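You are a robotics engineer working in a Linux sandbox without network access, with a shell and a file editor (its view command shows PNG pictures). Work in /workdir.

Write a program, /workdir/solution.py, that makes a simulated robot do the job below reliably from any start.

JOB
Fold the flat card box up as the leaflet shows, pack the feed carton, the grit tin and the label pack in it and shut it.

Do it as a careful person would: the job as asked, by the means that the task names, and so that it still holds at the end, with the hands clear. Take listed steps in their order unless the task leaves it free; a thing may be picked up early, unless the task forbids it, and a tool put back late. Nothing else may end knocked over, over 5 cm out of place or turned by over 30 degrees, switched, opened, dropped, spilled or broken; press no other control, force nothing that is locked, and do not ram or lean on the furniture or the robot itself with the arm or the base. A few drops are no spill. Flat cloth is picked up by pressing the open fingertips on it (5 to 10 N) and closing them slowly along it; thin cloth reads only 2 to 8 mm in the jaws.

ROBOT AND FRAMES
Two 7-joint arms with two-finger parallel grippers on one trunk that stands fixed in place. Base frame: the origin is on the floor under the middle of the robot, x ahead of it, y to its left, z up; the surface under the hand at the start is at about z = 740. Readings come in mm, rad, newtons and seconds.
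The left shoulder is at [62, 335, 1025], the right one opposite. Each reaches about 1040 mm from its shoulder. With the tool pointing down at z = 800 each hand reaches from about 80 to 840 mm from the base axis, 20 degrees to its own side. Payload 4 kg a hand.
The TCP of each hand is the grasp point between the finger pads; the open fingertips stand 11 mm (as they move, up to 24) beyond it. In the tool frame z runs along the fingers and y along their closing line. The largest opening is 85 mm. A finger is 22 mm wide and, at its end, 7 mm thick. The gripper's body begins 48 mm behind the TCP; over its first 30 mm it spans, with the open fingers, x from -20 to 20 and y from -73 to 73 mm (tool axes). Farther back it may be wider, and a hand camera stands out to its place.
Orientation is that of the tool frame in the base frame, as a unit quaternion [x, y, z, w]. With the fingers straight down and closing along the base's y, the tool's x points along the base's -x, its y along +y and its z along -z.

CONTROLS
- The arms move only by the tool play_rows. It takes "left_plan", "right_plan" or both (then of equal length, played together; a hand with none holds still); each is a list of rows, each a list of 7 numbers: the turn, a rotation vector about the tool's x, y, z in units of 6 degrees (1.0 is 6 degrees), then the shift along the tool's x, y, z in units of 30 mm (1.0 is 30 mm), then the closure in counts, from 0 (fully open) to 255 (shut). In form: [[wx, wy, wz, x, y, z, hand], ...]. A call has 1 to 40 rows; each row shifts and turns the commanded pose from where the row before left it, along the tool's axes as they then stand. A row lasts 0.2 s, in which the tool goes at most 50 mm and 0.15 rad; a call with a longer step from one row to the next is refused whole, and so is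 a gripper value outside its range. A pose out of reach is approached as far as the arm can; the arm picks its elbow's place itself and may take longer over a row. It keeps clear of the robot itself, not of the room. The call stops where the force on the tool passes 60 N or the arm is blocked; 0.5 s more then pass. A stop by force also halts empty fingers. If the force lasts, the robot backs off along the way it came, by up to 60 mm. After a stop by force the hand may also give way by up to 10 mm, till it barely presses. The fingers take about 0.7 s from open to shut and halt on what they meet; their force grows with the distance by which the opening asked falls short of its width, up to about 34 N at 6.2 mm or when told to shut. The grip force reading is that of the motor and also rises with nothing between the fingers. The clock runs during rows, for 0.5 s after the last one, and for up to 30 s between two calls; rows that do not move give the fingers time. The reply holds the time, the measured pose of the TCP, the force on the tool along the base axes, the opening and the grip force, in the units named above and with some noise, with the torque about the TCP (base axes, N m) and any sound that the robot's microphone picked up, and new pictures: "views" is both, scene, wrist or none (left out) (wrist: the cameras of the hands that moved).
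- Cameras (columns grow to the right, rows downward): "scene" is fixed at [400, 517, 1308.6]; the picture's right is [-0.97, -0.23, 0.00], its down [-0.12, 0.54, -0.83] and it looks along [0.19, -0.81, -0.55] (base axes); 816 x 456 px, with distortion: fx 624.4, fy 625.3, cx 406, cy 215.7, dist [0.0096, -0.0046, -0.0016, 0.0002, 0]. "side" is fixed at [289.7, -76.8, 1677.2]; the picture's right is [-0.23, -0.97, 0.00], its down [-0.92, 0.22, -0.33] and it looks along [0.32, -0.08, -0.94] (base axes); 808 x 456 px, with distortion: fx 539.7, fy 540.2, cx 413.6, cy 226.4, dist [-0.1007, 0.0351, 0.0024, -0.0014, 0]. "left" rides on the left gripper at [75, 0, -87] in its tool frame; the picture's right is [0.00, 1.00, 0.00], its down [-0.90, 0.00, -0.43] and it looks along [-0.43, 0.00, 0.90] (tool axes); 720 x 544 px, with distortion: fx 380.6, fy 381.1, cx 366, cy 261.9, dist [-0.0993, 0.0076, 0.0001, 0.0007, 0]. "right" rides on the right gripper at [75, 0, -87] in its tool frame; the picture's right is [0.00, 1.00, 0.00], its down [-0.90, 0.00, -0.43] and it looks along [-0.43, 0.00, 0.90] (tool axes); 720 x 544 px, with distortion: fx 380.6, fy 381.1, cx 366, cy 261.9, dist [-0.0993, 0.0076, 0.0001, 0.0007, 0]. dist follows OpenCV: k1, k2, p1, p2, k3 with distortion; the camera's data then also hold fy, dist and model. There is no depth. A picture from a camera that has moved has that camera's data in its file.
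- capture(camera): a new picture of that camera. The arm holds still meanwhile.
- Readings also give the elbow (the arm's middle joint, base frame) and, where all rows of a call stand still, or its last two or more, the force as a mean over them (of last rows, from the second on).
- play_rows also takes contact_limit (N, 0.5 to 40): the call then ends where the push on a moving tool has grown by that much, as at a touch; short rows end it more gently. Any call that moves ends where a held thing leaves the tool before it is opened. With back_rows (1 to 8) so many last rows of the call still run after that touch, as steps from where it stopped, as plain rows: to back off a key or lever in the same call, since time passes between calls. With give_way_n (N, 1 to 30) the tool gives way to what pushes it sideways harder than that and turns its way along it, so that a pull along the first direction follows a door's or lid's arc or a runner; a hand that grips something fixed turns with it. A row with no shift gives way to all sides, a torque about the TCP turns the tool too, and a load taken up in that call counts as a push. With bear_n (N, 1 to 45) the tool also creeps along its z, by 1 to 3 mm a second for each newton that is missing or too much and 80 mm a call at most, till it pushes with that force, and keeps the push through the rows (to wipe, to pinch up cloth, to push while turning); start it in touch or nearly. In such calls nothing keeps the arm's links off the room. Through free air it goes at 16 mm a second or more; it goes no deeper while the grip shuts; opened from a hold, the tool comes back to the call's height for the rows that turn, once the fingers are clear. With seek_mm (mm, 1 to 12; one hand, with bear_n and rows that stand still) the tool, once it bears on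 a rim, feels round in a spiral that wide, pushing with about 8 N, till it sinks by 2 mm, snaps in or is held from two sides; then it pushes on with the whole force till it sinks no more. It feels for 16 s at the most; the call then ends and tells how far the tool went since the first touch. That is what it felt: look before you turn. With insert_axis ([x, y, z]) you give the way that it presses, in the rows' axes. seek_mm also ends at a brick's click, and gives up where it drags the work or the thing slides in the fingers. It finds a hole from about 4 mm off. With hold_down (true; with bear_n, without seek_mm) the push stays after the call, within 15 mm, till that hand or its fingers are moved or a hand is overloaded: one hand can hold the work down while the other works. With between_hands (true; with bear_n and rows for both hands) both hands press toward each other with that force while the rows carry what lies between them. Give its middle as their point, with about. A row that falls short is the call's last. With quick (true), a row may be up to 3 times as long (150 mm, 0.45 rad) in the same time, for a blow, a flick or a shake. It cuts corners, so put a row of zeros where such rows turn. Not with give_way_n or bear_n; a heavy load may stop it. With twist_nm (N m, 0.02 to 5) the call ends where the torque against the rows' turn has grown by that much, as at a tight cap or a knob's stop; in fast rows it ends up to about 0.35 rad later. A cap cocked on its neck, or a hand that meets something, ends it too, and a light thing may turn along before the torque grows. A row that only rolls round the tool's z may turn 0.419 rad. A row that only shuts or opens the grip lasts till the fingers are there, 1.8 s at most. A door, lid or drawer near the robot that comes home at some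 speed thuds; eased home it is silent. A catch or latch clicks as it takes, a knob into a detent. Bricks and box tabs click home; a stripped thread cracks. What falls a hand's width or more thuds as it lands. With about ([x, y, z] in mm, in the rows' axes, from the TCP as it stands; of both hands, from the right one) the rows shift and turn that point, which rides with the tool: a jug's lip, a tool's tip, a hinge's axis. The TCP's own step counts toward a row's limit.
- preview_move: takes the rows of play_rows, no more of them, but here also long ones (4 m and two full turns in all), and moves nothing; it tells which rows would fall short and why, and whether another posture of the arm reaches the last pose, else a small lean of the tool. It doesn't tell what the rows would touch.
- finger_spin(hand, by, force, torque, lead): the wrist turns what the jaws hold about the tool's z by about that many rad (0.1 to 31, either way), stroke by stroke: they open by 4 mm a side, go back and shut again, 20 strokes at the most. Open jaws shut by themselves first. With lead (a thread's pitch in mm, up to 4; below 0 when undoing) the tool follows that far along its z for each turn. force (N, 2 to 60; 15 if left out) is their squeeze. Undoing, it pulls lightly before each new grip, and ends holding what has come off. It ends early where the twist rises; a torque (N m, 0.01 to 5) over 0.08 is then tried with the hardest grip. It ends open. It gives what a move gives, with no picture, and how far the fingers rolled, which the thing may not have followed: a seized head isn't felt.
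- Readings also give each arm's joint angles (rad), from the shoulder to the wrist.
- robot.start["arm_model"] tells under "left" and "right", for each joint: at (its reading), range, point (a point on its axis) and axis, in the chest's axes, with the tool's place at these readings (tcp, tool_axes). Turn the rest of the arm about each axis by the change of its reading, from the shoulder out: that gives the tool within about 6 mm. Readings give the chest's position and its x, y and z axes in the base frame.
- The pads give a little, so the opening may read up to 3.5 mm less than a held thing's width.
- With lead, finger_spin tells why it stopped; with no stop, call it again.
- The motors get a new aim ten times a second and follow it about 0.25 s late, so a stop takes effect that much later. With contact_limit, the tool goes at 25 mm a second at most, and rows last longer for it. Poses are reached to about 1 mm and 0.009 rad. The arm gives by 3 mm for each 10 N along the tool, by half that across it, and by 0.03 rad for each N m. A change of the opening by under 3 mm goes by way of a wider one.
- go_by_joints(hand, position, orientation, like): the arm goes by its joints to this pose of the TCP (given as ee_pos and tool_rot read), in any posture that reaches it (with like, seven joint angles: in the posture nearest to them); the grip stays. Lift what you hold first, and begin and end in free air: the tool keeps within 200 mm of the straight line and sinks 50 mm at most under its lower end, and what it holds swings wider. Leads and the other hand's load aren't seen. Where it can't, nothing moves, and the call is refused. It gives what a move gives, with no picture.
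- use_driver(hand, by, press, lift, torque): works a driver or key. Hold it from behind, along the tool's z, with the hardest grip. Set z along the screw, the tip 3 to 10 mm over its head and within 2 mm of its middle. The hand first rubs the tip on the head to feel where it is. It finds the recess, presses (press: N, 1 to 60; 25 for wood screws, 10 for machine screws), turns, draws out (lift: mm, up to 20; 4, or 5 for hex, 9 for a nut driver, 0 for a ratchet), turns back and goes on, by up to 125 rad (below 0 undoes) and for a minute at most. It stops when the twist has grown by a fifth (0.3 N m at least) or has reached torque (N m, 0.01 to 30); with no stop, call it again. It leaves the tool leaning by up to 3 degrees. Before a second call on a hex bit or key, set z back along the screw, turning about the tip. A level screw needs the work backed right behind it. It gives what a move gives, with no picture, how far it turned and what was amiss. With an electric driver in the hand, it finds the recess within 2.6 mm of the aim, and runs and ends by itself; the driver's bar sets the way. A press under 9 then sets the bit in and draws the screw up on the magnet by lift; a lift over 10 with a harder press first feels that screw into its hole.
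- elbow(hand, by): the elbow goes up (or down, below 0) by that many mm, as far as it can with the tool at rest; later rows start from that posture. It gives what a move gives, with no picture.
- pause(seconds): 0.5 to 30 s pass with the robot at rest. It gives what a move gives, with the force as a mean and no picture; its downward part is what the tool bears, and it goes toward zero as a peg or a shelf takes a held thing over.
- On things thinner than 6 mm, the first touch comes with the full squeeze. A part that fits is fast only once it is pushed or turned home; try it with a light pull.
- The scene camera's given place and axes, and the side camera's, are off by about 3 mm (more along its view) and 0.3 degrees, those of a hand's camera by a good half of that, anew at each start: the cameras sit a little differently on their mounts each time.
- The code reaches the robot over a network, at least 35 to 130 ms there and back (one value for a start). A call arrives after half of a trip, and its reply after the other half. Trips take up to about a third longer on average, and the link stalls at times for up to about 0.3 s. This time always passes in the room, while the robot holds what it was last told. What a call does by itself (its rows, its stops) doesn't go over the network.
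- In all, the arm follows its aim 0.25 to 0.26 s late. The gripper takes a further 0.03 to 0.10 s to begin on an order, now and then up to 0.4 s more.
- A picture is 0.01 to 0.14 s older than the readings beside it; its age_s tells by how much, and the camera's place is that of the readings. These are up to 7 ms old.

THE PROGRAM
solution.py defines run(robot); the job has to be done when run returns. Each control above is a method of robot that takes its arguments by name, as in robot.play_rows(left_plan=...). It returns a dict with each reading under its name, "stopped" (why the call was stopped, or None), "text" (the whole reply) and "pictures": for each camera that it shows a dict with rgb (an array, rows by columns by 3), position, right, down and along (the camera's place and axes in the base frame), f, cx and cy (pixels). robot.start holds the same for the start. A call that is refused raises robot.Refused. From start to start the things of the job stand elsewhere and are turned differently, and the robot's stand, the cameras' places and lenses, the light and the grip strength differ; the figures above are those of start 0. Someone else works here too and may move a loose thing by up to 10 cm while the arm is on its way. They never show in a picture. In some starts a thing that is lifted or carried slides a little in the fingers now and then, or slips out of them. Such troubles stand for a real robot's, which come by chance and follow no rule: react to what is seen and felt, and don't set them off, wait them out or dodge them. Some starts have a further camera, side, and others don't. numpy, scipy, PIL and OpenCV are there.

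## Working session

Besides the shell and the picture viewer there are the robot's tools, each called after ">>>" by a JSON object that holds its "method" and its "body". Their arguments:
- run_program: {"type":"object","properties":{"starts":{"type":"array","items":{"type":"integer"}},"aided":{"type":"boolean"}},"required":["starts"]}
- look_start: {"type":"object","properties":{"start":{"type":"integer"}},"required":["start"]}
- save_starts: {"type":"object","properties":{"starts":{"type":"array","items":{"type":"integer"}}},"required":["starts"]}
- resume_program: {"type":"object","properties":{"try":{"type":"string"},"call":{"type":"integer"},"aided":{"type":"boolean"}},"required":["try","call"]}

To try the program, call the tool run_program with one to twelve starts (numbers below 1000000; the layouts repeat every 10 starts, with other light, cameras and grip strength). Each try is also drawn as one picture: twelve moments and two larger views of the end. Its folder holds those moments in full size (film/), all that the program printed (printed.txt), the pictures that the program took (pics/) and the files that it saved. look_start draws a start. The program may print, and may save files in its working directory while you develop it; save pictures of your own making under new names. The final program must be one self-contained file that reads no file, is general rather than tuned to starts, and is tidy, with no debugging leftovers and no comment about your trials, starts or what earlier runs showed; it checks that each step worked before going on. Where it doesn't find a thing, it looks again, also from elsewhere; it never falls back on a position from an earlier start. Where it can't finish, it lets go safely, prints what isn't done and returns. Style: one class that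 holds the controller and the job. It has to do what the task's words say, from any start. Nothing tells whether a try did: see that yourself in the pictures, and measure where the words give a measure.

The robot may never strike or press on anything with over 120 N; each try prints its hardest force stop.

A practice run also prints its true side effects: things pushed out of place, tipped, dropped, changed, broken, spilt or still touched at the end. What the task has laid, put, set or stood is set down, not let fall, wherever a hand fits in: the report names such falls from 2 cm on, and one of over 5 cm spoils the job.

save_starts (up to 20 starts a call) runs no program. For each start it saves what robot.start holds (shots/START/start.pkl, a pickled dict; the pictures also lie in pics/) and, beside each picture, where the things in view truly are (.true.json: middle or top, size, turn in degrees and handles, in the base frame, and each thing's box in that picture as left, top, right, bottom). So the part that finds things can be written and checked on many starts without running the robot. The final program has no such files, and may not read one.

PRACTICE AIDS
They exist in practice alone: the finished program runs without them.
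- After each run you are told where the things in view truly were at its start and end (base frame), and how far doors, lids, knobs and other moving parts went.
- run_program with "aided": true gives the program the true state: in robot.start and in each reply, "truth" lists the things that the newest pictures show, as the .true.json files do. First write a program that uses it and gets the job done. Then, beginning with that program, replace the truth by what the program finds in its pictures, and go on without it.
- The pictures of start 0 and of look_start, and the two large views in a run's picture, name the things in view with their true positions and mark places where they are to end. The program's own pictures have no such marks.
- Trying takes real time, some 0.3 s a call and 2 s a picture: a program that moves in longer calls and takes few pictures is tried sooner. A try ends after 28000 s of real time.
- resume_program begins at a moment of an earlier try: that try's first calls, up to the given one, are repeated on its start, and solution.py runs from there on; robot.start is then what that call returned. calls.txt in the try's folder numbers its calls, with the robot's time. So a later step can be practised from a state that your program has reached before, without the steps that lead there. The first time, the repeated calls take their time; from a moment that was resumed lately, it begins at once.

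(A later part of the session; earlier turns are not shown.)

>>> {"method": "run_program", "body": {"starts": [0,1,2,3,4,5,6,7,8,9], "aided": true}}

```text
start 0: the program ran to its end; ended at 699 s after 355 calls; force stops 0; side effects: none; picture: runs/053_start0/film.png
truly, at the start (base frame, mm): flat card box middle [523.0, -253.0, 741.0], turned -3.0 degrees; feed carton middle [643.0, 53.0, 749.0], turned 148.0 degrees; flat card box inside top [523.0, -251.0, 743.0], turned -3.0 degrees; grit tin middle [704.0, -104.0, 749.0], turned -10.0 degrees; label pack middle [714.0, -265.0, 749.0], turned -71.0 degrees; flat card box left front ear middle [412.0, -345.0, 741.0], turned to -0.0 degrees (shut 90.0, open 0.0); flat card box left side middle [417.0, -248.0, 741.0], turned to -0.0 degrees (shut 90.0, open 0.0); flat card box front wall middle [518.0, -349.0, 741.0], turned to -0.0 degrees (shut 90.0, open 0.0); flat card box wall top middle [517.0, -377.0, 741.0], turned to -0.0 degrees (shut 90.0, open 0.0); flat card box inner wall middle [516.0, -404.0, 741.0], turned to 0.0 degrees (shut 90.0, open 0.0); flat card box lid flap middle [536.0, 20.0, 741.0], turned to 0.0 degrees (shut 90.0, open 0.0); flat card box left lid wing middle [437.0, -58.0, 741.0], turned to 0.0 degrees (shut 90.0, open 0.0); flat card box left back ear middle [422.0, -152.0, 741.0], turned to 0.0 degrees (shut 90.0, open 0.0); flat card box right front ear middle [624.0, -355.0, 741.0], turned to -0.0 degrees (shut 90.0, open 0.0); flat card box lid middle [532.0, -66.0, 741.0], turned to -0.0 degrees (shut 90.0, open 0.0); flat card box back wall middle [528.0, -157.0, 741.0], turned to -0.0 degrees (shut 90.0, open 0.0)
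truly, at the end (base frame, mm): flat card box middle [441.0, -188.0, 741.0], turned -13.0 degrees; feed carton middle [473.0, -182.0, 752.0], turned 168.0 degrees; flat card box inside top [442.0, -186.0, 743.0], turned -13.0 degrees; grit tin middle [402.0, -172.0, 752.0], turned -18.0 degrees; label pack middle [450.0, -230.0, 752.0], turned -12.0 degrees; flat card box wall top middle [426.0, -254.0, 791.0], turned to 79.6 degrees (shut 90.0, open 0.0); flat card box left front ear middle [375.0, -243.0, 766.0], turned to 89.6 degrees (shut 90.0, open 0.0); flat card box lid flap middle [428.0, -246.0, 776.0], turned to 89.3 degrees (shut 90.0, open 0.0); flat card box front wall middle [425.0, -258.0, 766.0], turned to 89.5 degrees (shut 90.0, open 0.0); flat card box inner wall middle [427.0, -251.0, 768.0], turned to 99.4 degrees (shut 90.0, open 0.0); flat card box right front ear middle [477.0, -266.0, 767.0], turned to 89.6 degrees (shut 90.0, open 0.0); flat card box left lid wing middle [368.0, -168.0, 775.0], turned to 94.5 degrees (shut 90.0, open 0.0); flat card box lid middle [443.0, -181.0, 793.0], turned to 90.0 degrees (shut 90.0, open 0.0); flat card box left side middle [362.0, -169.0, 766.0], turned to 89.1 degrees (shut 90.0, open 0.0); flat card box left back ear middle [404.0, -109.0, 766.0], turned to 89.4 degrees (shut 90.0, open 0.0); flat card box back wall middle [458.0, -117.0, 766.0], turned to 87.6 degrees (shut 90.0, open 0.0)
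truly, parts that move: flat card box left front ear turns from 90 (shut) to 0 (open) degrees: -0 at the start, -24.4 to 151.5 on the way, 89.6 at the end; flat card box left side turns from 90 (shut) to 0 (open) degrees: -0 at the start, -0 to 144.8 on the way, 89.1 at the end; flat card box front wall turns from 90 (shut) to 0 (open) degrees: -0 at the start, -0.1 to 90.5 on the way, 89.5 at the end; flat card box wall top turns from 90 (shut) to 0 (open) degrees: -0 at the start, -0 to 81.3 on the way, 79.6 at the end; flat card box inner wall turns from 90 (shut) to 0 (open) degrees: 0 at the start, 0 to 140.6 on the way, 99.4 at the end; flat card box lid flap turns from 90 (shut) to 0 (open) degrees: 0 at the start, 0 to 119.7 on the way, 89.3 at the end; flat card box left lid wing turns from 90 (shut) to 0 (open) degrees: 0 at the start, 0 to 165.4 on the way, 94.5 at the end; flat card box left back ear turns from 90 (shut) to 0 (open) degrees: 0 at the start, -24.3 to 172 on the way, 89.4 at the end
The box is folded, packed and shut.
calls 355 t 699.3 cpu 42 wall 1419

start 1: the program ran to its end; ended at 675 s after 331 calls; force stops 0; side effects: none; picture: runs/053_start1/film.png
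truly, at the start (base frame, mm): flat card box middle [533.0, -49.0, 741.0], turned 9.0 degrees; feed carton middle [764.0, 108.0, 749.0], turned 61.0 degrees; flat card box inside top [533.0, -47.0, 743.0], turned 9.0 degrees; grit tin middle [709.0, 216.0, 749.0], turned 13.0 degrees; label pack middle [724.0, -26.0, 749.0], turned -91.0 degrees; flat card box front wall middle [549.0, -144.0, 741.0], turned to -0.0 degrees (shut 90.0, open 0.0); flat card box wall top middle [553.0, -171.0, 741.0], turned to -0.0 degrees (shut 90.0, open 0.0); flat card box inner wall middle [557.0, -199.0, 741.0], turned to 0.0 degrees (shut 90.0, open 0.0); flat card box left front ear middle [444.0, -162.0, 741.0], turned to -0.0 degrees (shut 90.0, open 0.0); flat card box left side middle [428.0, -66.0, 741.0], turned to -0.0 degrees (shut 90.0, open 0.0); flat card box right front ear middle [653.0, -128.0, 741.0], turned to -0.0 degrees (shut 90.0, open 0.0); flat card box right side middle [638.0, -32.0, 741.0], turned to -0.0 degrees (shut 90.0, open 0.0); flat card box back wall middle [518.0, 46.0, 741.0], turned to -0.0 degrees (shut 90.0, open 0.0); flat card box left back ear middle [413.0, 29.0, 741.0], turned to 0.0 degrees (shut 90.0, open 0.0); flat card box lid flap middle [490.0, 221.0, 741.0], turned to 0.0 degrees (shut 90.0, open 0.0); flat card box right back ear middle [623.0, 63.0, 741.0], turned to 0.0 degrees (shut 90.0, open 0.0)
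truly, at the end (base frame, mm): flat card box middle [523.0, -43.0, 741.0], turned 0.0 degrees; feed carton middle [566.0, -33.0, 752.0], turned 0.0 degrees; flat card box inside top [523.0, -42.0, 743.0], turned 0.0 degrees; grit tin middle [484.0, -35.0, 752.0], turned 3.0 degrees; label pack middle [540.0, -88.0, 752.0], turned 176.0 degrees; flat card box left lid wing middle [449.0, 147.0, 760.0], turned to 93.5 degrees (shut 90.0, open 0.0); flat card box lid flap middle [525.0, 221.0, 758.0], turned to 56.3 degrees (shut 90.0, open 0.0); flat card box wall top middle [523.0, -112.0, 791.0], turned to 80.4 degrees (shut 90.0, open 0.0); flat card box left front ear middle [470.0, -111.0, 766.0], turned to 89.6 degrees (shut 90.0, open 0.0); flat card box front wall middle [523.0, -115.0, 766.0], turned to 89.5 degrees (shut 90.0, open 0.0); flat card box inner wall middle [523.0, -108.0, 767.0], turned to 98.6 degrees (shut 90.0, open 0.0); flat card box lid middle [525.0, 144.0, 742.0], turned to -0.0 degrees (shut 90.0, open 0.0); flat card box right front ear middle [576.0, -112.0, 767.0], turned to 89.6 degrees (shut 90.0, open 0.0); flat card box right lid wing middle [600.0, 147.0, 760.0], turned to 94.8 degrees (shut 90.0, open 0.0); flat card box left side middle [442.0, -43.0, 766.0], turned to 89.2 degrees (shut 90.0, open 0.0); flat card box left back ear middle [469.0, 23.0, 766.0], turned to 94.8 degrees (shut 90.0, open 0.0)
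truly, parts that move: flat card box front wall turns from 90 (shut) to 0 (open) degrees: -0 at the start, -0.2 to 90.6 on the way, 89.5 at the end; flat card box wall top turns from 90 (shut) to 0 (open) degrees: -0 at the start, -0 to 82.2 on the way, 80.4 at the end; flat card box inner wall turns from 90 (shut) to 0 (open) degrees: 0 at the start, 0 to 146 on the way, 98.6 at the end; flat card box left front ear turns from 90 (shut) to 0 (open) degrees: -0 at the start, -20.8 to 149.2 on the way, 89.6 at the end; flat card box left side turns from 90 (shut) to 0 (open) degrees: -0 at the start, -0 to 143.5 on the way, 89.2 at the end; flat card box right front ear turns from 90 (shut) to 0 (open) degrees: -0 at the start, -11.4 to 149.6 on the way, 89.6 at the end; flat card box right side turns from 90 (shut) to 0 (open) degrees: -0 at the start, -0 to 140 on the way, 88.8 at the end; flat card box back wall turns from 90 (shut) to 0 (open) degrees: -0 at the start, -0.8 to 0.6 on the way, 0 at the end
Setback in folding the near wing: it lies too flat
  at call 184
Setback in packing the feed carton: no hand gets round it
  at call 277
Setback in packing the feed carton: it doesn't lie at its spot
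  at call 307
Setback in packing the feed carton: the fingers came down on something
  at call 318
Setback in packing the feed carton: the fingers came down on something
  at call 327
Not done: packing the feed carton; raising the lid; shutting the lid
calls 331 t 674.6 cpu 52 wall 1350

start 2: the program ran to its end; ended at 707 s after 381 calls; force stops 0; side effects: none; picture: runs/053_start2/film.png
truly, at the start (base frame, mm): flat card box middle [658.0, -100.0, 741.0], turned -178.0 degrees; feed carton middle [669.0, 166.0, 749.0], turned 99.0 degrees; flat card box inside top [658.0, -102.0, 743.0], turned -178.0 degrees; grit tin middle [774.0, 182.0, 749.0], turned 176.0 degrees; label pack middle [832.0, 28.0, 749.0], turned 89.0 degrees; flat card box right back ear middle [554.0, -199.0, 741.0], turned to 0.0 degrees (shut 90.0, open 0.0); flat card box right lid wing middle [568.0, -293.0, 741.0], turned to 0.0 degrees (shut 90.0, open 0.0); flat card box right side middle [551.0, -103.0, 741.0], turned to -0.0 degrees (shut 90.0, open 0.0); flat card box lid middle [663.0, -288.0, 741.0], turned to 0.0 degrees (shut 90.0, open 0.0); flat card box back wall middle [660.0, -197.0, 741.0], turned to -0.0 degrees (shut 90.0, open 0.0); flat card box inner wall middle [653.0, 51.0, 741.0], turned to 0.0 degrees (shut 90.0, open 0.0); flat card box right front ear middle [549.0, -6.0, 741.0], turned to -0.0 degrees (shut 90.0, open 0.0); flat card box lid flap middle [666.0, -374.0, 741.0], turned to 0.0 degrees (shut 90.0, open 0.0); flat card box wall top middle [654.0, 24.0, 741.0], turned to -0.0 degrees (shut 90.0, open 0.0); flat card box front wall middle [655.0, -4.0, 741.0], turned to -0.0 degrees (shut 90.0, open 0.0); flat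 card box left lid wing middle [759.0, -288.0, 741.0], turned to 0.0 degrees (shut 90.0, open 0.0)
truly, at the end (base frame, mm): flat card box wall top middle [530.0, 6.0, 791.0], turned to 78.6 degrees (shut 90.0, open 0.0); flat card box lid flap middle [532.0, -3.0, 779.0], turned to 89.7 degrees (shut 90.0, open 0.0); flat card box front wall middle [529.0, 9.0, 766.0], turned to 89.5 degrees (shut 90.0, open 0.0); flat card box inner wall middle [531.0, 2.0, 768.0], turned to 100.4 degrees (shut 90.0, open 0.0); flat card box right lid wing middle [479.0, -86.0, 776.0], turned to 92.2 degrees (shut 90.0, open 0.0); flat card box lid middle [553.0, -67.0, 795.0], turned to 89.3 degrees (shut 90.0, open 0.0); flat card box right side middle [473.0, -85.0, 766.0], turned to 88.8 degrees (shut 90.0, open 0.0); flat card box back wall middle [573.0, -129.0, 766.0], turned to 87.1 degrees (shut 90.0, open 0.0); flat card box left lid wing middle [625.0, -39.0, 776.0], turned to 92.1 degrees (shut 90.0, open 0.0); flat card box left side middle [628.0, -35.0, 766.0], turned to 90.4 degrees (shut 90.0, open 0.0); purple t-shirt middle [663.0, -580.0, 770.0]
truly, parts that move: flat card box right back ear turns from 90 (shut) to 0 (open) degrees: 0 at the start, -22.1 to 171.6 on the way, 89.4 at the end; flat card box right lid wing turns from 90 (shut) to 0 (open) degrees: 0 at the start, 0 to 161.6 on the way, 92.2 at the end; flat card box right side turns from 90 (shut) to 0 (open) degrees: -0 at the start, -0 to 144 on the way, 88.8 at the end; flat card box lid turns from 90 (shut) to 0 (open) degrees: 0 at the start, -0.4 to 89.3 on the way, 89.3 at the end; flat card box back wall turns from 90 (shut) to 0 (open) degrees: -0 at the start, -0.8 to 90.5 on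 the way, 87.1 at the end; flat card box inner wall turns from 90 (shut) to 0 (open) degrees: 0 at the start, 0 to 145.9 on the way, 100.4 at the end; flat card box right front ear turns from 90 (shut) to 0 (open) degrees: -0 at the start, -22.2 to 149.3 on the way, 89.6 at the end; flat card box lid flap turns from 90 (shut) to 0 (open) degrees: 0 at the start, 0 to 115.2 on the way, 89.7 at the end
The box is folded, packed and shut.
calls 381 t 706.5 cpu 37 wall 1448

start 3: the program ran to its end; ended at 747 s after 373 calls; force stops 0; side effects: none; picture: runs/053_start3/film.png
truly, at the start (base frame, mm): flat card box middle [645.0, -249.0, 741.0], turned -176.0 degrees; feed carton middle [709.0, 132.0, 749.0], turned 33.0 degrees; flat card box inside top [645.0, -250.0, 743.0], turned -176.0 degrees; grit tin middle [650.0, 24.0, 749.0], turned 1.0 degrees; label pack middle [797.0, -161.0, 749.0], turned 92.0 degrees; flat card box right back ear middle [545.0, -351.0, 741.0], turned to 0.0 degrees (shut 90.0, open 0.0); flat card box right side middle [539.0, -255.0, 741.0], turned to -0.0 degrees (shut 90.0, open 0.0); flat card box right lid wing middle [562.0, -445.0, 741.0], turned to 0.0 degrees (shut 90.0, open 0.0); flat card box back wall middle [651.0, -345.0, 741.0], turned to -0.0 degrees (shut 90.0, open 0.0); flat card box lid middle [657.0, -436.0, 741.0], turned to 0.0 degrees (shut 90.0, open 0.0); flat card box right front ear middle [533.0, -158.0, 741.0], turned to -0.0 degrees (shut 90.0, open 0.0); flat card box front wall middle [639.0, -153.0, 741.0], turned to -0.0 degrees (shut 90.0, open 0.0); flat card box inner wall middle [636.0, -97.0, 741.0], turned to 0.0 degrees (shut 90.0, open 0.0); flat card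 box left back ear middle [757.0, -338.0, 741.0], turned to 0.0 degrees (shut 90.0, open 0.0); flat card box lid flap middle [662.0, -522.0, 741.0], turned to 0.0 degrees (shut 90.0, open 0.0); flat card box wall top middle [637.0, -125.0, 741.0], turned to -0.0 degrees (shut 90.0, open 0.0)
truly, at the end (base frame, mm): flat card box middle [536.0, -152.0, 741.0], turned -164.0 degrees; label pack middle [541.0, -111.0, 752.0], turned 16.0 degrees; flat card box wall top middle [517.0, -87.0, 791.0], turned to 78.6 degrees (shut 90.0, open 0.0); flat card box lid flap middle [519.0, -95.0, 776.0], turned to 89.0 degrees (shut 90.0, open 0.0); flat card box front wall middle [516.0, -84.0, 766.0], turned to 89.5 degrees (shut 90.0, open 0.0); flat card box inner wall middle [518.0, -90.0, 768.0], turned to 100.4 degrees (shut 90.0, open 0.0); flat card box right lid wing middle [464.0, -177.0, 775.0], turned to 92.4 degrees (shut 90.0, open 0.0); flat card box lid middle [538.0, -159.0, 793.0], turned to 90.2 degrees (shut 90.0, open 0.0); flat card box right side middle [458.0, -175.0, 766.0], turned to 89.2 degrees (shut 90.0, open 0.0); flat card box back wall middle [557.0, -222.0, 766.0], turned to 87.2 degrees (shut 90.0, open 0.0); flat card box left lid wing middle [610.0, -135.0, 775.0], turned to 94.3 degrees (shut 90.0, open 0.0); flat card box left side middle [614.0, -129.0, 766.0], turned to 89.5 degrees (shut 90.0, open 0.0); purple t-shirt middle [564.0, -680.0, 770.0]; red tray middle [540.0, 365.0, 760.0], turned -90.0 degrees
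truly, parts that move: flat card box right back ear turns from 90 (shut) to 0 (open) degrees: 0 at the start, -21.3 to 172 on the way, 89.4 at the end; flat card box right side turns from 90 (shut) to 0 (open) degrees: -0 at the start, -0 to 143.7 on the way, 89.2 at the end; flat card box right lid wing turns from 90 (shut) to 0 (open) degrees: 0 at the start, 0 to 160.9 on the way, 92.4 at the end; flat card box back wall turns from 90 (shut) to 0 (open) degrees: -0 at the start, -0.4 to 90.6 on the way, 87.2 at the end; flat card box lid turns from 90 (shut) to 0 (open) degrees: 0 at the start, -0.2 to 90.2 on the way, 90.2 at the end; flat card box right front ear turns from 90 (shut) to 0 (open) degrees: -0 at the start, -21.3 to 150 on the way, 89.6 at the end; flat card box front wall turns from 90 (shut) to 0 (open) degrees: -0 at the start, -0.2 to 90.6 on the way, 89.5 at the end; flat card box inner wall turns from 90 (shut) to 0 (open) degrees: 0 at the start, 0 to 147.3 on the way, 100.4 at the end
Setback in packing the label pack: the fingers came down on something
  at call 246
The box is folded, packed and shut.
calls 373 t 746.8 cpu 50 wall 1523

start 4: the program ran to its end; ended at 664 s after 340 calls; force stops 0; side effects: none; picture: runs/053_start4/film.png
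truly, at the start (base frame, mm): flat card box middle [608.0, -64.0, 741.0], turned 13.0 degrees; feed carton middle [746.0, 172.0, 749.0], turned 88.0 degrees; flat card box inside top [608.0, -62.0, 743.0], turned 13.0 degrees; grit tin middle [782.0, -36.0, 749.0], turned -80.0 degrees; label pack middle [676.0, -314.0, 749.0], turned -167.0 degrees; flat card box lid flap middle [547.0, 203.0, 741.0], turned to 0.0 degrees (shut 90.0, open 0.0); flat card box left front ear middle [527.0, -182.0, 741.0], turned to -0.0 degrees (shut 90.0, open 0.0); flat card box lid middle [566.0, 119.0, 741.0], turned to -0.0 degrees (shut 90.0, open 0.0); flat card box left lid wing middle [473.0, 100.0, 741.0], turned to 0.0 degrees (shut 90.0, open 0.0); flat card box right lid wing middle [659.0, 143.0, 741.0], turned to 0.0 degrees (shut 90.0, open 0.0); flat card box inner wall middle [642.0, -211.0, 741.0], turned to 0.0 degrees (shut 90.0, open 0.0); flat card box left side middle [505.0, -87.0, 741.0], turned to -0.0 degrees (shut 90.0, open 0.0); flat card box back wall middle [587.0, 30.0, 741.0], turned to -0.0 degrees (shut 90.0, open 0.0); flat card box wall top middle [636.0, -185.0, 741.0], turned to -0.0 degrees (shut 90.0, open 0.0); flat card box front wall middle [630.0, -157.0, 741.0], turned to -0.0 degrees (shut 90.0, open 0.0); flat card box left back ear middle [484.0, 6.0, 741.0], turned to 0.0 degrees (shut 90.0, open 0.0)
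truly, at the end (base frame, mm): flat card box middle [541.0, -87.0, 741.0], turned 0.0 degrees; feed carton middle [569.0, -76.0, 752.0], turned 0.0 degrees; flat card box inside top [541.0, -85.0, 743.0], turned 0.0 degrees; grit tin middle [499.0, -81.0, 752.0], turned -106.0 degrees; label pack middle [558.0, -126.0, 752.0], turned -180.0 degrees; flat card box wall top middle [540.0, -155.0, 791.0], turned to 78.3 degrees (shut 90.0, open 0.0); flat card box left front ear middle [488.0, -155.0, 766.0], turned to 89.6 degrees (shut 90.0, open 0.0); flat card box lid flap middle [540.0, -147.0, 776.0], turned to 89.2 degrees (shut 90.0, open 0.0); flat card box front wall middle [540.0, -159.0, 766.0], turned to 89.5 degrees (shut 90.0, open 0.0); flat card box inner wall middle [540.0, -151.0, 768.0], turned to 100.7 degrees (shut 90.0, open 0.0); flat card box right front ear middle [593.0, -156.0, 767.0], turned to 89.6 degrees (shut 90.0, open 0.0); flat card box left lid wing middle [465.0, -83.0, 775.0], turned to 94.3 degrees (shut 90.0, open 0.0); flat card box lid middle [541.0, -80.0, 793.0], turned to 90.1 degrees (shut 90.0, open 0.0); flat card box left side middle [459.0, -86.0, 766.0], turned to 89.1 degrees (shut 90.0, open 0.0); flat card box left back ear middle [487.0, -18.0, 766.0], turned to 89.4 degrees (shut 90.0, open 0.0); flat card box back wall middle [541.0, -14.0, 766.0], turned to 87.6 degrees (shut 90.0, open 0.0)
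truly, parts that move: flat card box lid flap turns from 90 (shut) to 0 (open) degrees: 0 at the start, 0 to 117.7 on the way, 89.2 at the end; flat card box left front ear turns from 90 (shut) to 0 (open) degrees: -0 at the start, -23 to 151.1 on the way, 89.6 at the end; flat card box lid turns from 90 (shut) to 0 (open) degrees: -0 at the start, -0.5 to 90.1 on the way, 90.1 at the end; flat card box left lid wing turns from 90 (shut) to 0 (open) degrees: 0 at the start, 0 to 164.7 on the way, 94.3 at the end; flat card box right lid wing turns from 90 (shut) to 0 (open) degrees: 0 at the start, 0 to 163.5 on the way, 93.2 at the end; flat card box inner wall turns from 90 (shut) to 0 (open) degrees: 0 at the start, 0 to 148 on the way, 100.7 at the end; flat card box left side turns from 90 (shut) to 0 (open) degrees: -0 at the start, -0 to 144.3 on the way, 89.1 at the end; flat card box back wall turns from 90 (shut) to 0 (open) degrees: -0 at the start, -0.8 to 90.6 on the way, 87.6 at the end
The box is folded, packed and shut.
calls 340 t 663.9 cpu 43 wall 1373

start 5: the program ran to its end; ended at 682 s after 375 calls; force stops 0; side effects: none; picture: runs/053_start5/film.png
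truly, at the start (base frame, mm): flat card box middle [512.0, -74.0, 741.0], turned -18.0 degrees; feed carton middle [727.0, 192.0, 749.0], turned 67.0 degrees; flat card box inside top [513.0, -72.0, 743.0], turned -18.0 degrees; grit tin middle [739.0, 82.0, 749.0], turned -93.0 degrees; label pack middle [630.0, -259.0, 749.0], turned -81.0 degrees; flat card box left lid wing middle [482.0, 137.0, 741.0], turned to 0.0 degrees (shut 90.0, open 0.0); flat card box left back ear middle [442.0, 50.0, 741.0], turned to 0.0 degrees (shut 90.0, open 0.0); flat card box lid middle [572.0, 104.0, 741.0], turned to -0.0 degrees (shut 90.0, open 0.0); flat card box back wall middle [543.0, 17.0, 741.0], turned to -0.0 degrees (shut 90.0, open 0.0); flat card box front wall middle [482.0, -165.0, 741.0], turned to -0.0 degrees (shut 90.0, open 0.0); flat card box wall top middle [473.0, -192.0, 741.0], turned to -0.0 degrees (shut 90.0, open 0.0); flat card box left front ear middle [381.0, -133.0, 741.0], turned to -0.0 degrees (shut 90.0, open 0.0); flat card box inner wall middle [464.0, -218.0, 741.0], turned to 0.0 degrees (shut 90.0, open 0.0); flat card box lid flap middle [599.0, 186.0, 741.0], turned to 0.0 degrees (shut 90.0, open 0.0); flat card box left side middle [412.0, -40.0, 741.0], turned to -0.0 degrees (shut 90.0, open 0.0); flat card box right front ear middle [582.0, -200.0, 741.0], turned to -0.0 degrees (shut 90.0, open 0.0)
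truly, at the end (base frame, mm): flat card box middle [537.0, -74.0, 741.0], turned -6.0 degrees; feed carton middle [569.0, -65.0, 752.0], turned -6.0 degrees; flat card box inside top [537.0, -72.0, 743.0], turned -6.0 degrees; grit tin middle [495.0, -61.0, 752.0], turned -94.0 degrees; label pack middle [551.0, -113.0, 752.0], turned -5.0 degrees; flat card box wall top middle [529.0, -142.0, 791.0], turned to 78.8 degrees (shut 90.0, open 0.0); flat card box left front ear middle [477.0, -136.0, 767.0], turned to 89.6 degrees (shut 90.0, open 0.0); flat card box lid flap middle [530.0, -134.0, 778.0], turned to 90.2 degrees (shut 90.0, open 0.0); flat card box front wall middle [529.0, -145.0, 766.0], turned to 89.5 degrees (shut 90.0, open 0.0); flat card box inner wall middle [530.0, -138.0, 768.0], turned to 100.2 degrees (shut 90.0, open 0.0); flat card box right front ear middle [581.0, -147.0, 767.0], turned to 89.6 degrees (shut 90.0, open 0.0); flat card box left lid wing middle [462.0, -62.0, 776.0], turned to 93.3 degrees (shut 90.0, open 0.0); flat card box lid middle [538.0, -67.0, 794.0], turned to 89.0 degrees (shut 90.0, open 0.0); flat card box left side middle [455.0, -64.0, 766.0], turned to 88.9 degrees (shut 90.0, open 0.0); flat card box left back ear middle [490.0, 1.0, 766.0], turned to 89.4 degrees (shut 90.0, open 0.0); flat card box back wall middle [545.0, -1.0, 766.0], turned to 87.8 degrees (shut 90.0, open 0.0)
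truly, parts that move: flat card box left lid wing turns from 90 (shut) to 0 (open) degrees: 0 at the start, 0 to 162.6 on the way, 93.3 at the end; flat card box left back ear turns from 90 (shut) to 0 (open) degrees: 0 at the start, -25.3 to 172 on the way, 89.4 at the end; flat card box lid turns from 90 (shut) to 0 (open) degrees: -0 at the start, -0.4 to 89 on the way, 89 at the end; flat card box back wall turns from 90 (shut) to 0 (open) degrees: -0 at the start, -0.9 to 90.7 on the way, 87.8 at the end; flat card box front wall turns from 90 (shut) to 0 (open) degrees: -0 at the start, -0.2 to 90.6 on the way, 89.5 at the end; flat card box wall top turns from 90 (shut) to 0 (open) degrees: -0 at the start, -0 to 80.7 on the way, 78.8 at the end; flat card box left front ear turns from 90 (shut) to 0 (open) degrees: -0 at the start, -25.4 to 150.7 on the way, 89.6 at the end; flat card box inner wall turns from 90 (shut) to 0 (open) degrees: 0 at the start, 0 to 147.1 on the way, 100.2 at the end
The box is folded, packed and shut.
calls 375 t 681.7 cpu 39 wall 1421

start 6: the program ran to its end; ended at 741 s after 409 calls; force stops 0; side effects: none; picture: runs/053_start6/film.png
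truly, at the start (base frame, mm): flat card box middle [601.0, 90.0, 741.0], turned 172.0 degrees; feed carton middle [792.0, 202.0, 749.0], turned -114.0 degrees; flat card box inside top [601.0, 88.0, 743.0], turned 172.0 degrees; grit tin middle [810.0, -68.0, 749.0], turned -93.0 degrees; label pack middle [732.0, -230.0, 749.0], turned -55.0 degrees; flat card box inner wall middle [624.0, 240.0, 741.0], turned to 0.0 degrees (shut 90.0, open 0.0); flat card box right front ear middle [511.0, 202.0, 741.0], turned to -0.0 degrees (shut 90.0, open 0.0); flat card box wall top middle [620.0, 212.0, 741.0], turned to -0.0 degrees (shut 90.0, open 0.0); red tray middle [590.0, 465.0, 760.0], turned -90.0 degrees; flat card box front wall middle [615.0, 185.0, 741.0], turned to -0.0 degrees (shut 90.0, open 0.0); flat card box lid flap middle [561.0, -181.0, 741.0], turned to 0.0 degrees (shut 90.0, open 0.0); flat card box right lid wing middle [479.0, -85.0, 741.0], turned to 0.0 degrees (shut 90.0, open 0.0); flat card box lid middle [574.0, -96.0, 741.0], turned to 0.0 degrees (shut 90.0, open 0.0); flat card box right side middle [496.0, 105.0, 741.0], turned to -0.0 degrees (shut 90.0, open 0.0); flat card box left front ear middle [720.0, 171.0, 741.0], turned to -0.0 degrees (shut 90.0, open 0.0); flat card box left lid wing middle [668.0, -113.0, 741.0], turned to 0.0 degrees (shut 90.0, open 0.0)
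truly, at the end (base frame, mm): flat card box middle [542.0, 61.0, 741.0], turned -168.0 degrees; flat card box wall top middle [527.0, 128.0, 791.0], turned to 77.4 degrees (shut 90.0, open 0.0); flat card box lid flap middle [529.0, 120.0, 777.0], turned to 89.3 degrees (shut 90.0, open 0.0); flat card box front wall middle [526.0, 131.0, 766.0], turned to 89.6 degrees (shut 90.0, open 0.0); flat card box inner wall middle [528.0, 124.0, 768.0], turned to 101.5 degrees (shut 90.0, open 0.0); flat card box right lid wing middle [467.0, 41.0, 776.0], turned to 90.6 degrees (shut 90.0, open 0.0); flat card box lid middle [543.0, 54.0, 794.0], turned to 89.8 degrees (shut 90.0, open 0.0); flat card box right side middle [462.0, 44.0, 766.0], turned to 89.8 degrees (shut 90.0, open 0.0); flat card box back wall middle [557.0, -10.0, 766.0], turned to 87.2 degrees (shut 90.0, open 0.0); flat card box left lid wing middle [617.0, 74.0, 776.0], turned to 92.8 degrees (shut 90.0, open 0.0); flat card box left side middle [622.0, 79.0, 766.0], turned to 89.4 degrees (shut 90.0, open 0.0); red tray middle [590.0, 465.0, 760.0], turned -90.0 degrees; purple t-shirt middle [613.0, -580.0, 770.0]
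truly, parts that move: flat card box inner wall turns from 90 (shut) to 0 (open) degrees: 0 at the start, 0 to 147.4 on the way, 101.5 at the end; flat card box right front ear turns from 90 (shut) to 0 (open) degrees: -0 at the start, -22.7 to 149.6 on the way, 89.6 at the end; flat card box wall top turns from 90 (shut) to 0 (open) degrees: -0 at the start, -0 to 80.2 on the way, 77.4 at the end; flat card box front wall turns from 90 (shut) to 0 (open) degrees: -0 at the start, -0.2 to 90.6 on the way, 89.6 at the end; flat card box lid flap turns from 90 (shut) to 0 (open) degrees: 0 at the start, 0 to 119.1 on the way, 89.3 at the end; flat card box right lid wing turns from 90 (shut) to 0 (open) degrees: 0 at the start, 0 to 158.7 on the way, 90.6 at the end; flat card box lid turns from 90 (shut) to 0 (open) degrees: 0 at the start, -0.7 to 89.8 on the way, 89.8 at the end; flat card box right side turns from 90 (shut) to 0 (open) degrees: -0 at the start, -0 to 144.2 on the way, 89.8 at the end
Setback in folding the far wing: it lies too flat
  at call 223
Setback in folding the near wing: it lies too flat
  at call 250
The box is folded, packed and shut.
calls 409 t 741.0 cpu 41 wall 1499

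start 7: the program ran to its end; ended at 371 s after 151 calls; force stops 0; side effects: none; picture: runs/053_start7/film.png
truly, at the start (base frame, mm): flat card box middle [576.0, -68.0, 741.0], turned 175.0 degrees; feed carton middle [691.0, 177.0, 749.0], turned 178.0 degrees; flat card box inside top [575.0, -70.0, 743.0], turned 175.0 degrees; grit tin middle [774.0, -88.0, 749.0], turned -1.0 degrees; label pack middle [791.0, 111.0, 749.0], turned 71.0 degrees; flat card box inner wall middle [590.0, 83.0, 741.0], turned to 0.0 degrees (shut 90.0, open 0.0); flat card box right front ear middle [479.0, 39.0, 741.0], turned to -0.0 degrees (shut 90.0, open 0.0); flat card box wall top middle [587.0, 56.0, 741.0], turned to -0.0 degrees (shut 90.0, open 0.0); flat card box front wall middle [584.0, 28.0, 741.0], turned to -0.0 degrees (shut 90.0, open 0.0); flat card box right lid wing middle [463.0, -249.0, 741.0], turned to 0.0 degrees (shut 90.0, open 0.0); flat card box lid middle [558.0, -254.0, 741.0], turned to 0.0 degrees (shut 90.0, open 0.0); flat card box right back ear middle [461.0, -153.0, 741.0], turned to 0.0 degrees (shut 90.0, open 0.0); flat card box back wall middle [567.0, -164.0, 741.0], turned to -0.0 degrees (shut 90.0, open 0.0); red tray middle [590.0, 415.0, 760.0], turned -90.0 degrees; flat card box lid flap middle [550.0, -340.0, 741.0], turned to 0.0 degrees (shut 90.0, open 0.0); flat card box left lid wing middle [653.0, -266.0, 741.0], turned to 0.0 degrees (shut 90.0, open 0.0)
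truly, at the end (base frame, mm): flat card box middle [559.0, -119.0, 742.0], turned -174.0 degrees; feed carton middle [691.0, 177.0, 749.0], turned 178.0 degrees; flat card box inside top [559.0, -121.0, 743.0], turned -174.0 degrees; grit tin middle [774.0, -88.0, 749.0], turned -1.0 degrees; label pack middle [791.0, 111.0, 749.0], turned 71.0 degrees; flat card box right front ear middle [471.0, -31.0, 766.0], turned to 11.1 degrees (shut 90.0, open 0.0); flat card box right lid wing middle [484.0, -318.0, 742.0], turned to 0.1 degrees (shut 90.0, open 0.0); flat card box inner wall middle [543.0, 32.0, 743.0], turned to 1.3 degrees (shut 90.0, open 0.0); flat card box lid flap middle [588.0, -391.0, 742.0], turned to -0.0 degrees (shut 90.0, open 0.0); flat card box wall top middle [546.0, 4.0, 742.0], turned to 0.9 degrees (shut 90.0, open 0.0); flat card box lid middle [579.0, -305.0, 742.0], turned to -0.0 degrees (shut 90.0, open 0.0); flat card box front wall middle [549.0, -23.0, 742.0], turned to -0.0 degrees (shut 90.0, open 0.0); flat card box right back ear middle [482.0, -223.0, 766.0], turned to -9.9 degrees (shut 90.0, open 0.0); flat card box right side middle [476.0, -128.0, 766.0], turned to 86.0 degrees (shut 90.0, open 0.0); flat card box left front ear middle [642.0, -12.0, 762.0], turned to -1.1 degrees (shut 90.0, open 0.0); flat card box back wall middle [569.0, -215.0, 742.0], turned to 0.0 degrees (shut 90.0, open 0.0)
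truly, parts that move: flat card box inner wall turns from 90 (shut) to 0 (open) degrees: 0 at the start, 0 to 2.1 on the way, 1.3 at the end; flat card box right front ear turns from 90 (shut) to 0 (open) degrees: -0 at the start, -22.5 to 26.3 on the way, 11.1 at the end; flat card box wall top turns from 90 (shut) to 0 (open) degrees: -0 at the start, -0 to 6.1 on the way, 0.9 at the end; flat card box front wall turns from 90 (shut) to 0 (open) degrees: -0 at the start, -11 to 0.1 on the way, -0 at the end; flat card box right lid wing turns from 90 (shut) to 0 (open) degrees: 0 at the start, 0 to 0.1 on the way, 0.1 at the end; flat card box lid turns from 90 (shut) to 0 (open) degrees: 0 at the start, -0.2 to 0 on the way, -0 at the end; flat card box right back ear turns from 90 (shut) to 0 (open) degrees: 0 at the start, -22.4 to 0.4 on the way, -9.9 at the end; flat card box back wall turns from 90 (shut) to 0 (open) degrees: -0 at the start, -0 to 3.1 on the way, 0 at the end
Setback in folding the far front ear: the box can't be made out
  at call 95
Setback in folding the far front ear: it still sticks out
  at call 112
Setback in folding the far front ear: it still sticks out
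  at call 129
Setback in folding the far front ear: it still sticks out
  at call 146
Not done: folding the far front ear; folding the inner wall; locking the front wall; folding the near back ear; folding the far back ear; folding the far wing; folding the near wing; folding the lid's flap; packing the label pack; packing the grit tin; packing the feed carton; raising the lid; shutting the lid
calls 151 t 370.6 cpu 31 wall 670

start 8: the program ran to its end; ended at 676 s after 361 calls; force stops 0; side effects: none; picture: runs/053_start8/film.png
truly, at the start (base frame, mm): flat card box middle [543.0, -9.0, 741.0], turned 179.0 degrees; feed carton middle [729.0, 120.0, 749.0], turned 158.0 degrees; flat card box inside top [543.0, -11.0, 743.0], turned 179.0 degrees; grit tin middle [748.0, 40.0, 749.0], turned 23.0 degrees; label pack middle [741.0, -59.0, 749.0], turned 75.0 degrees; flat card box inner wall middle [545.0, 143.0, 741.0], turned to 0.0 degrees (shut 90.0, open 0.0); flat card box right back ear middle [435.0, -103.0, 741.0], turned to 0.0 degrees (shut 90.0, open 0.0); flat card box wall top middle [545.0, 115.0, 741.0], turned to -0.0 degrees (shut 90.0, open 0.0); flat card box right lid wing middle [444.0, -198.0, 741.0], turned to 0.0 degrees (shut 90.0, open 0.0); flat card box right front ear middle [438.0, 90.0, 741.0], turned to -0.0 degrees (shut 90.0, open 0.0); flat card box back wall middle [541.0, -105.0, 741.0], turned to -0.0 degrees (shut 90.0, open 0.0); flat card box front wall middle [544.0, 87.0, 741.0], turned to -0.0 degrees (shut 90.0, open 0.0); flat card box lid middle [540.0, -196.0, 741.0], turned to 0.0 degrees (shut 90.0, open 0.0); flat card box right side middle [437.0, -7.0, 741.0], turned to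 -0.0 degrees (shut 90.0, open 0.0); flat card box lid flap middle [539.0, -283.0, 741.0], turned to 0.0 degrees (shut 90.0, open 0.0); flat card box left front ear middle [650.0, 87.0, 741.0], turned to -0.0 degrees (shut 90.0, open 0.0)
truly, at the end (base frame, mm): flat card box middle [546.0, -9.0, 741.0], turned 178.0 degrees; flat card box wall top middle [549.0, 59.0, 791.0], turned to 79.4 degrees (shut 90.0, open 0.0); flat card box lid flap middle [549.0, 51.0, 776.0], turned to 88.8 degrees (shut 90.0, open 0.0); flat card box front wall middle [549.0, 63.0, 766.0], turned to 89.5 degrees (shut 90.0, open 0.0); flat card box inner wall middle [549.0, 56.0, 768.0], turned to 99.7 degrees (shut 90.0, open 0.0); flat card box right lid wing middle [470.0, -10.0, 775.0], turned to 92.7 degrees (shut 90.0, open 0.0); flat card box lid middle [546.0, -16.0, 793.0], turned to 90.5 degrees (shut 90.0, open 0.0); flat card box right side middle [464.0, -6.0, 766.0], turned to 89.0 degrees (shut 90.0, open 0.0); flat card box back wall middle [543.0, -82.0, 766.0], turned to 87.3 degrees (shut 90.0, open 0.0); flat card box left lid wing middle [621.0, -16.0, 775.0], turned to 94.4 degrees (shut 90.0, open 0.0); flat card box left side middle [628.0, -12.0, 766.0], turned to 89.0 degrees (shut 90.0, open 0.0); red tray middle [540.0, 465.0, 760.0], turned -90.0 degrees; purple t-shirt middle [564.0, -580.0, 770.0]
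truly, parts that move: flat card box inner wall turns from 90 (shut) to 0 (open) degrees: 0 at the start, 0 to 148.6 on the way, 99.7 at the end; flat card box right back ear turns from 90 (shut) to 0 (open) degrees: 0 at the start, -19.9 to 170.8 on the way, 89.4 at the end; flat card box wall top turns from 90 (shut) to 0 (open) degrees: -0 at the start, -0 to 81.1 on the way, 79.4 at the end; flat card box right lid wing turns from 90 (shut) to 0 (open) degrees: 0 at the start, 0 to 161.8 on the way, 92.7 at the end; flat card box right front ear turns from 90 (shut) to 0 (open) degrees: -0 at the start, -19.9 to 149.5 on the way, 89.6 at the end; flat card box back wall turns from 90 (shut) to 0 (open) degrees: -0 at the start, -0.9 to 90.6 on the way, 87.3 at the end; flat card box front wall turns from 90 (shut) to 0 (open) degrees: -0 at the start, -0.2 to 90.5 on the way, 89.5 at the end; flat card box lid turns from 90 (shut) to 0 (open) degrees: 0 at the start, -0.4 to 90.5 on the way, 90.5 at the end
The box is folded, packed and shut.
calls 361 t 676.4 cpu 43 wall 1385

start 9: the program ran to its end; ended at 692 s after 358 calls; force stops 0; side effects: none; picture: runs/053_start9/film.png
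truly, at the start (base frame, mm): flat card box middle [470.0, 14.0, 741.0], turned -179.0 degrees; feed carton middle [697.0, 65.0, 749.0], turned 150.0 degrees; flat card box inside top [470.0, 12.0, 743.0], turned -179.0 degrees; grit tin middle [661.0, -39.0, 749.0], turned -87.0 degrees; label pack middle [702.0, -180.0, 749.0], turned -69.0 degrees; flat card box inner wall middle [466.0, 165.0, 741.0], turned to 0.0 degrees (shut 90.0, open 0.0); flat card box wall top middle [467.0, 138.0, 741.0], turned to -0.0 degrees (shut 90.0, open 0.0); flat card box front wall middle [467.0, 110.0, 741.0], turned to -0.0 degrees (shut 90.0, open 0.0); flat card box lid flap middle [476.0, -260.0, 741.0], turned to 0.0 degrees (shut 90.0, open 0.0); flat card box left front ear middle [573.0, 114.0, 741.0], turned to -0.0 degrees (shut 90.0, open 0.0); flat card box lid middle [474.0, -173.0, 741.0], turned to 0.0 degrees (shut 90.0, open 0.0); red tray middle [490.0, 365.0, 760.0], turned -90.0 degrees; flat card box left lid wing middle [570.0, -174.0, 741.0], turned to 0.0 degrees (shut 90.0, open 0.0); flat card box right lid wing middle [379.0, -179.0, 741.0], turned to 0.0 degrees (shut 90.0, open 0.0); flat card box right front ear middle [361.0, 109.0, 741.0], turned to -0.0 degrees (shut 90.0, open 0.0); flat card box back wall middle [472.0, -83.0, 741.0], turned to -0.0 degrees (shut 90.0, open 0.0)
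truly, at the end (base frame, mm): flat card box middle [532.0, -11.0, 741.0], turned 168.0 degrees; flat card box wall top middle [546.0, 56.0, 791.0], turned to 79.8 degrees (shut 90.0, open 0.0); flat card box lid flap middle [544.0, 48.0, 780.0], turned to 89.9 degrees (shut 90.0, open 0.0); flat card box front wall middle [547.0, 59.0, 766.0], turned to 89.5 degrees (shut 90.0, open 0.0); flat card box inner wall middle [545.0, 52.0, 768.0], turned to 99.2 degrees (shut 90.0, open 0.0); flat card box right lid wing middle [457.0, 1.0, 777.0], turned to 94.1 degrees (shut 90.0, open 0.0); flat card box lid middle [531.0, -19.0, 795.0], turned to 88.9 degrees (shut 90.0, open 0.0); flat card box right side middle [452.0, 5.0, 766.0], turned to 88.8 degrees (shut 90.0, open 0.0); flat card box back wall middle [517.0, -83.0, 766.0], turned to 87.1 degrees (shut 90.0, open 0.0); red tray middle [490.0, 365.0, 760.0], turned -90.0 degrees; flat card box left lid wing middle [606.0, -30.0, 777.0], turned to 92.8 degrees (shut 90.0, open 0.0); flat card box left side middle [612.0, -28.0, 766.0], turned to 88.9 degrees (shut 90.0, open 0.0)
truly, parts that move: flat card box inner wall turns from 90 (shut) to 0 (open) degrees: 0 at the start, 0 to 144.5 on the way, 99.2 at the end; flat card box wall top turns from 90 (shut) to 0 (open) degrees: -0 at the start, -0 to 80.9 on the way, 79.8 at the end; flat card box front wall turns from 90 (shut) to 0 (open) degrees: -0 at the start, -0.2 to 90.5 on the way, 89.5 at the end; flat card box lid flap turns from 90 (shut) to 0 (open) degrees: 0 at the start, -0.1 to 119 on the way, 89.9 at the end; flat card box left front ear turns from 90 (shut) to 0 (open) degrees: -0 at the start, -11.6 to 149.6 on the way, 89.6 at the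 end; flat card box lid turns from 90 (shut) to 0 (open) degrees: 0 at the start, -0.3 to 88.9 on the way, 88.9 at the end; flat card box left lid wing turns from 90 (shut) to 0 (open) degrees: 0 at the start, 0 to 162.8 on the way, 92.8 at the end; flat card box right lid wing turns from 90 (shut) to 0 (open) degrees: 0 at the start, 0 to 164.2 on the way, 94.1 at the end
Setback in folding the inner wall: it lies too flat
  at call 90
The box is folded, packed and shut.
calls 358 t 691.5 cpu 41 wall 1409
```

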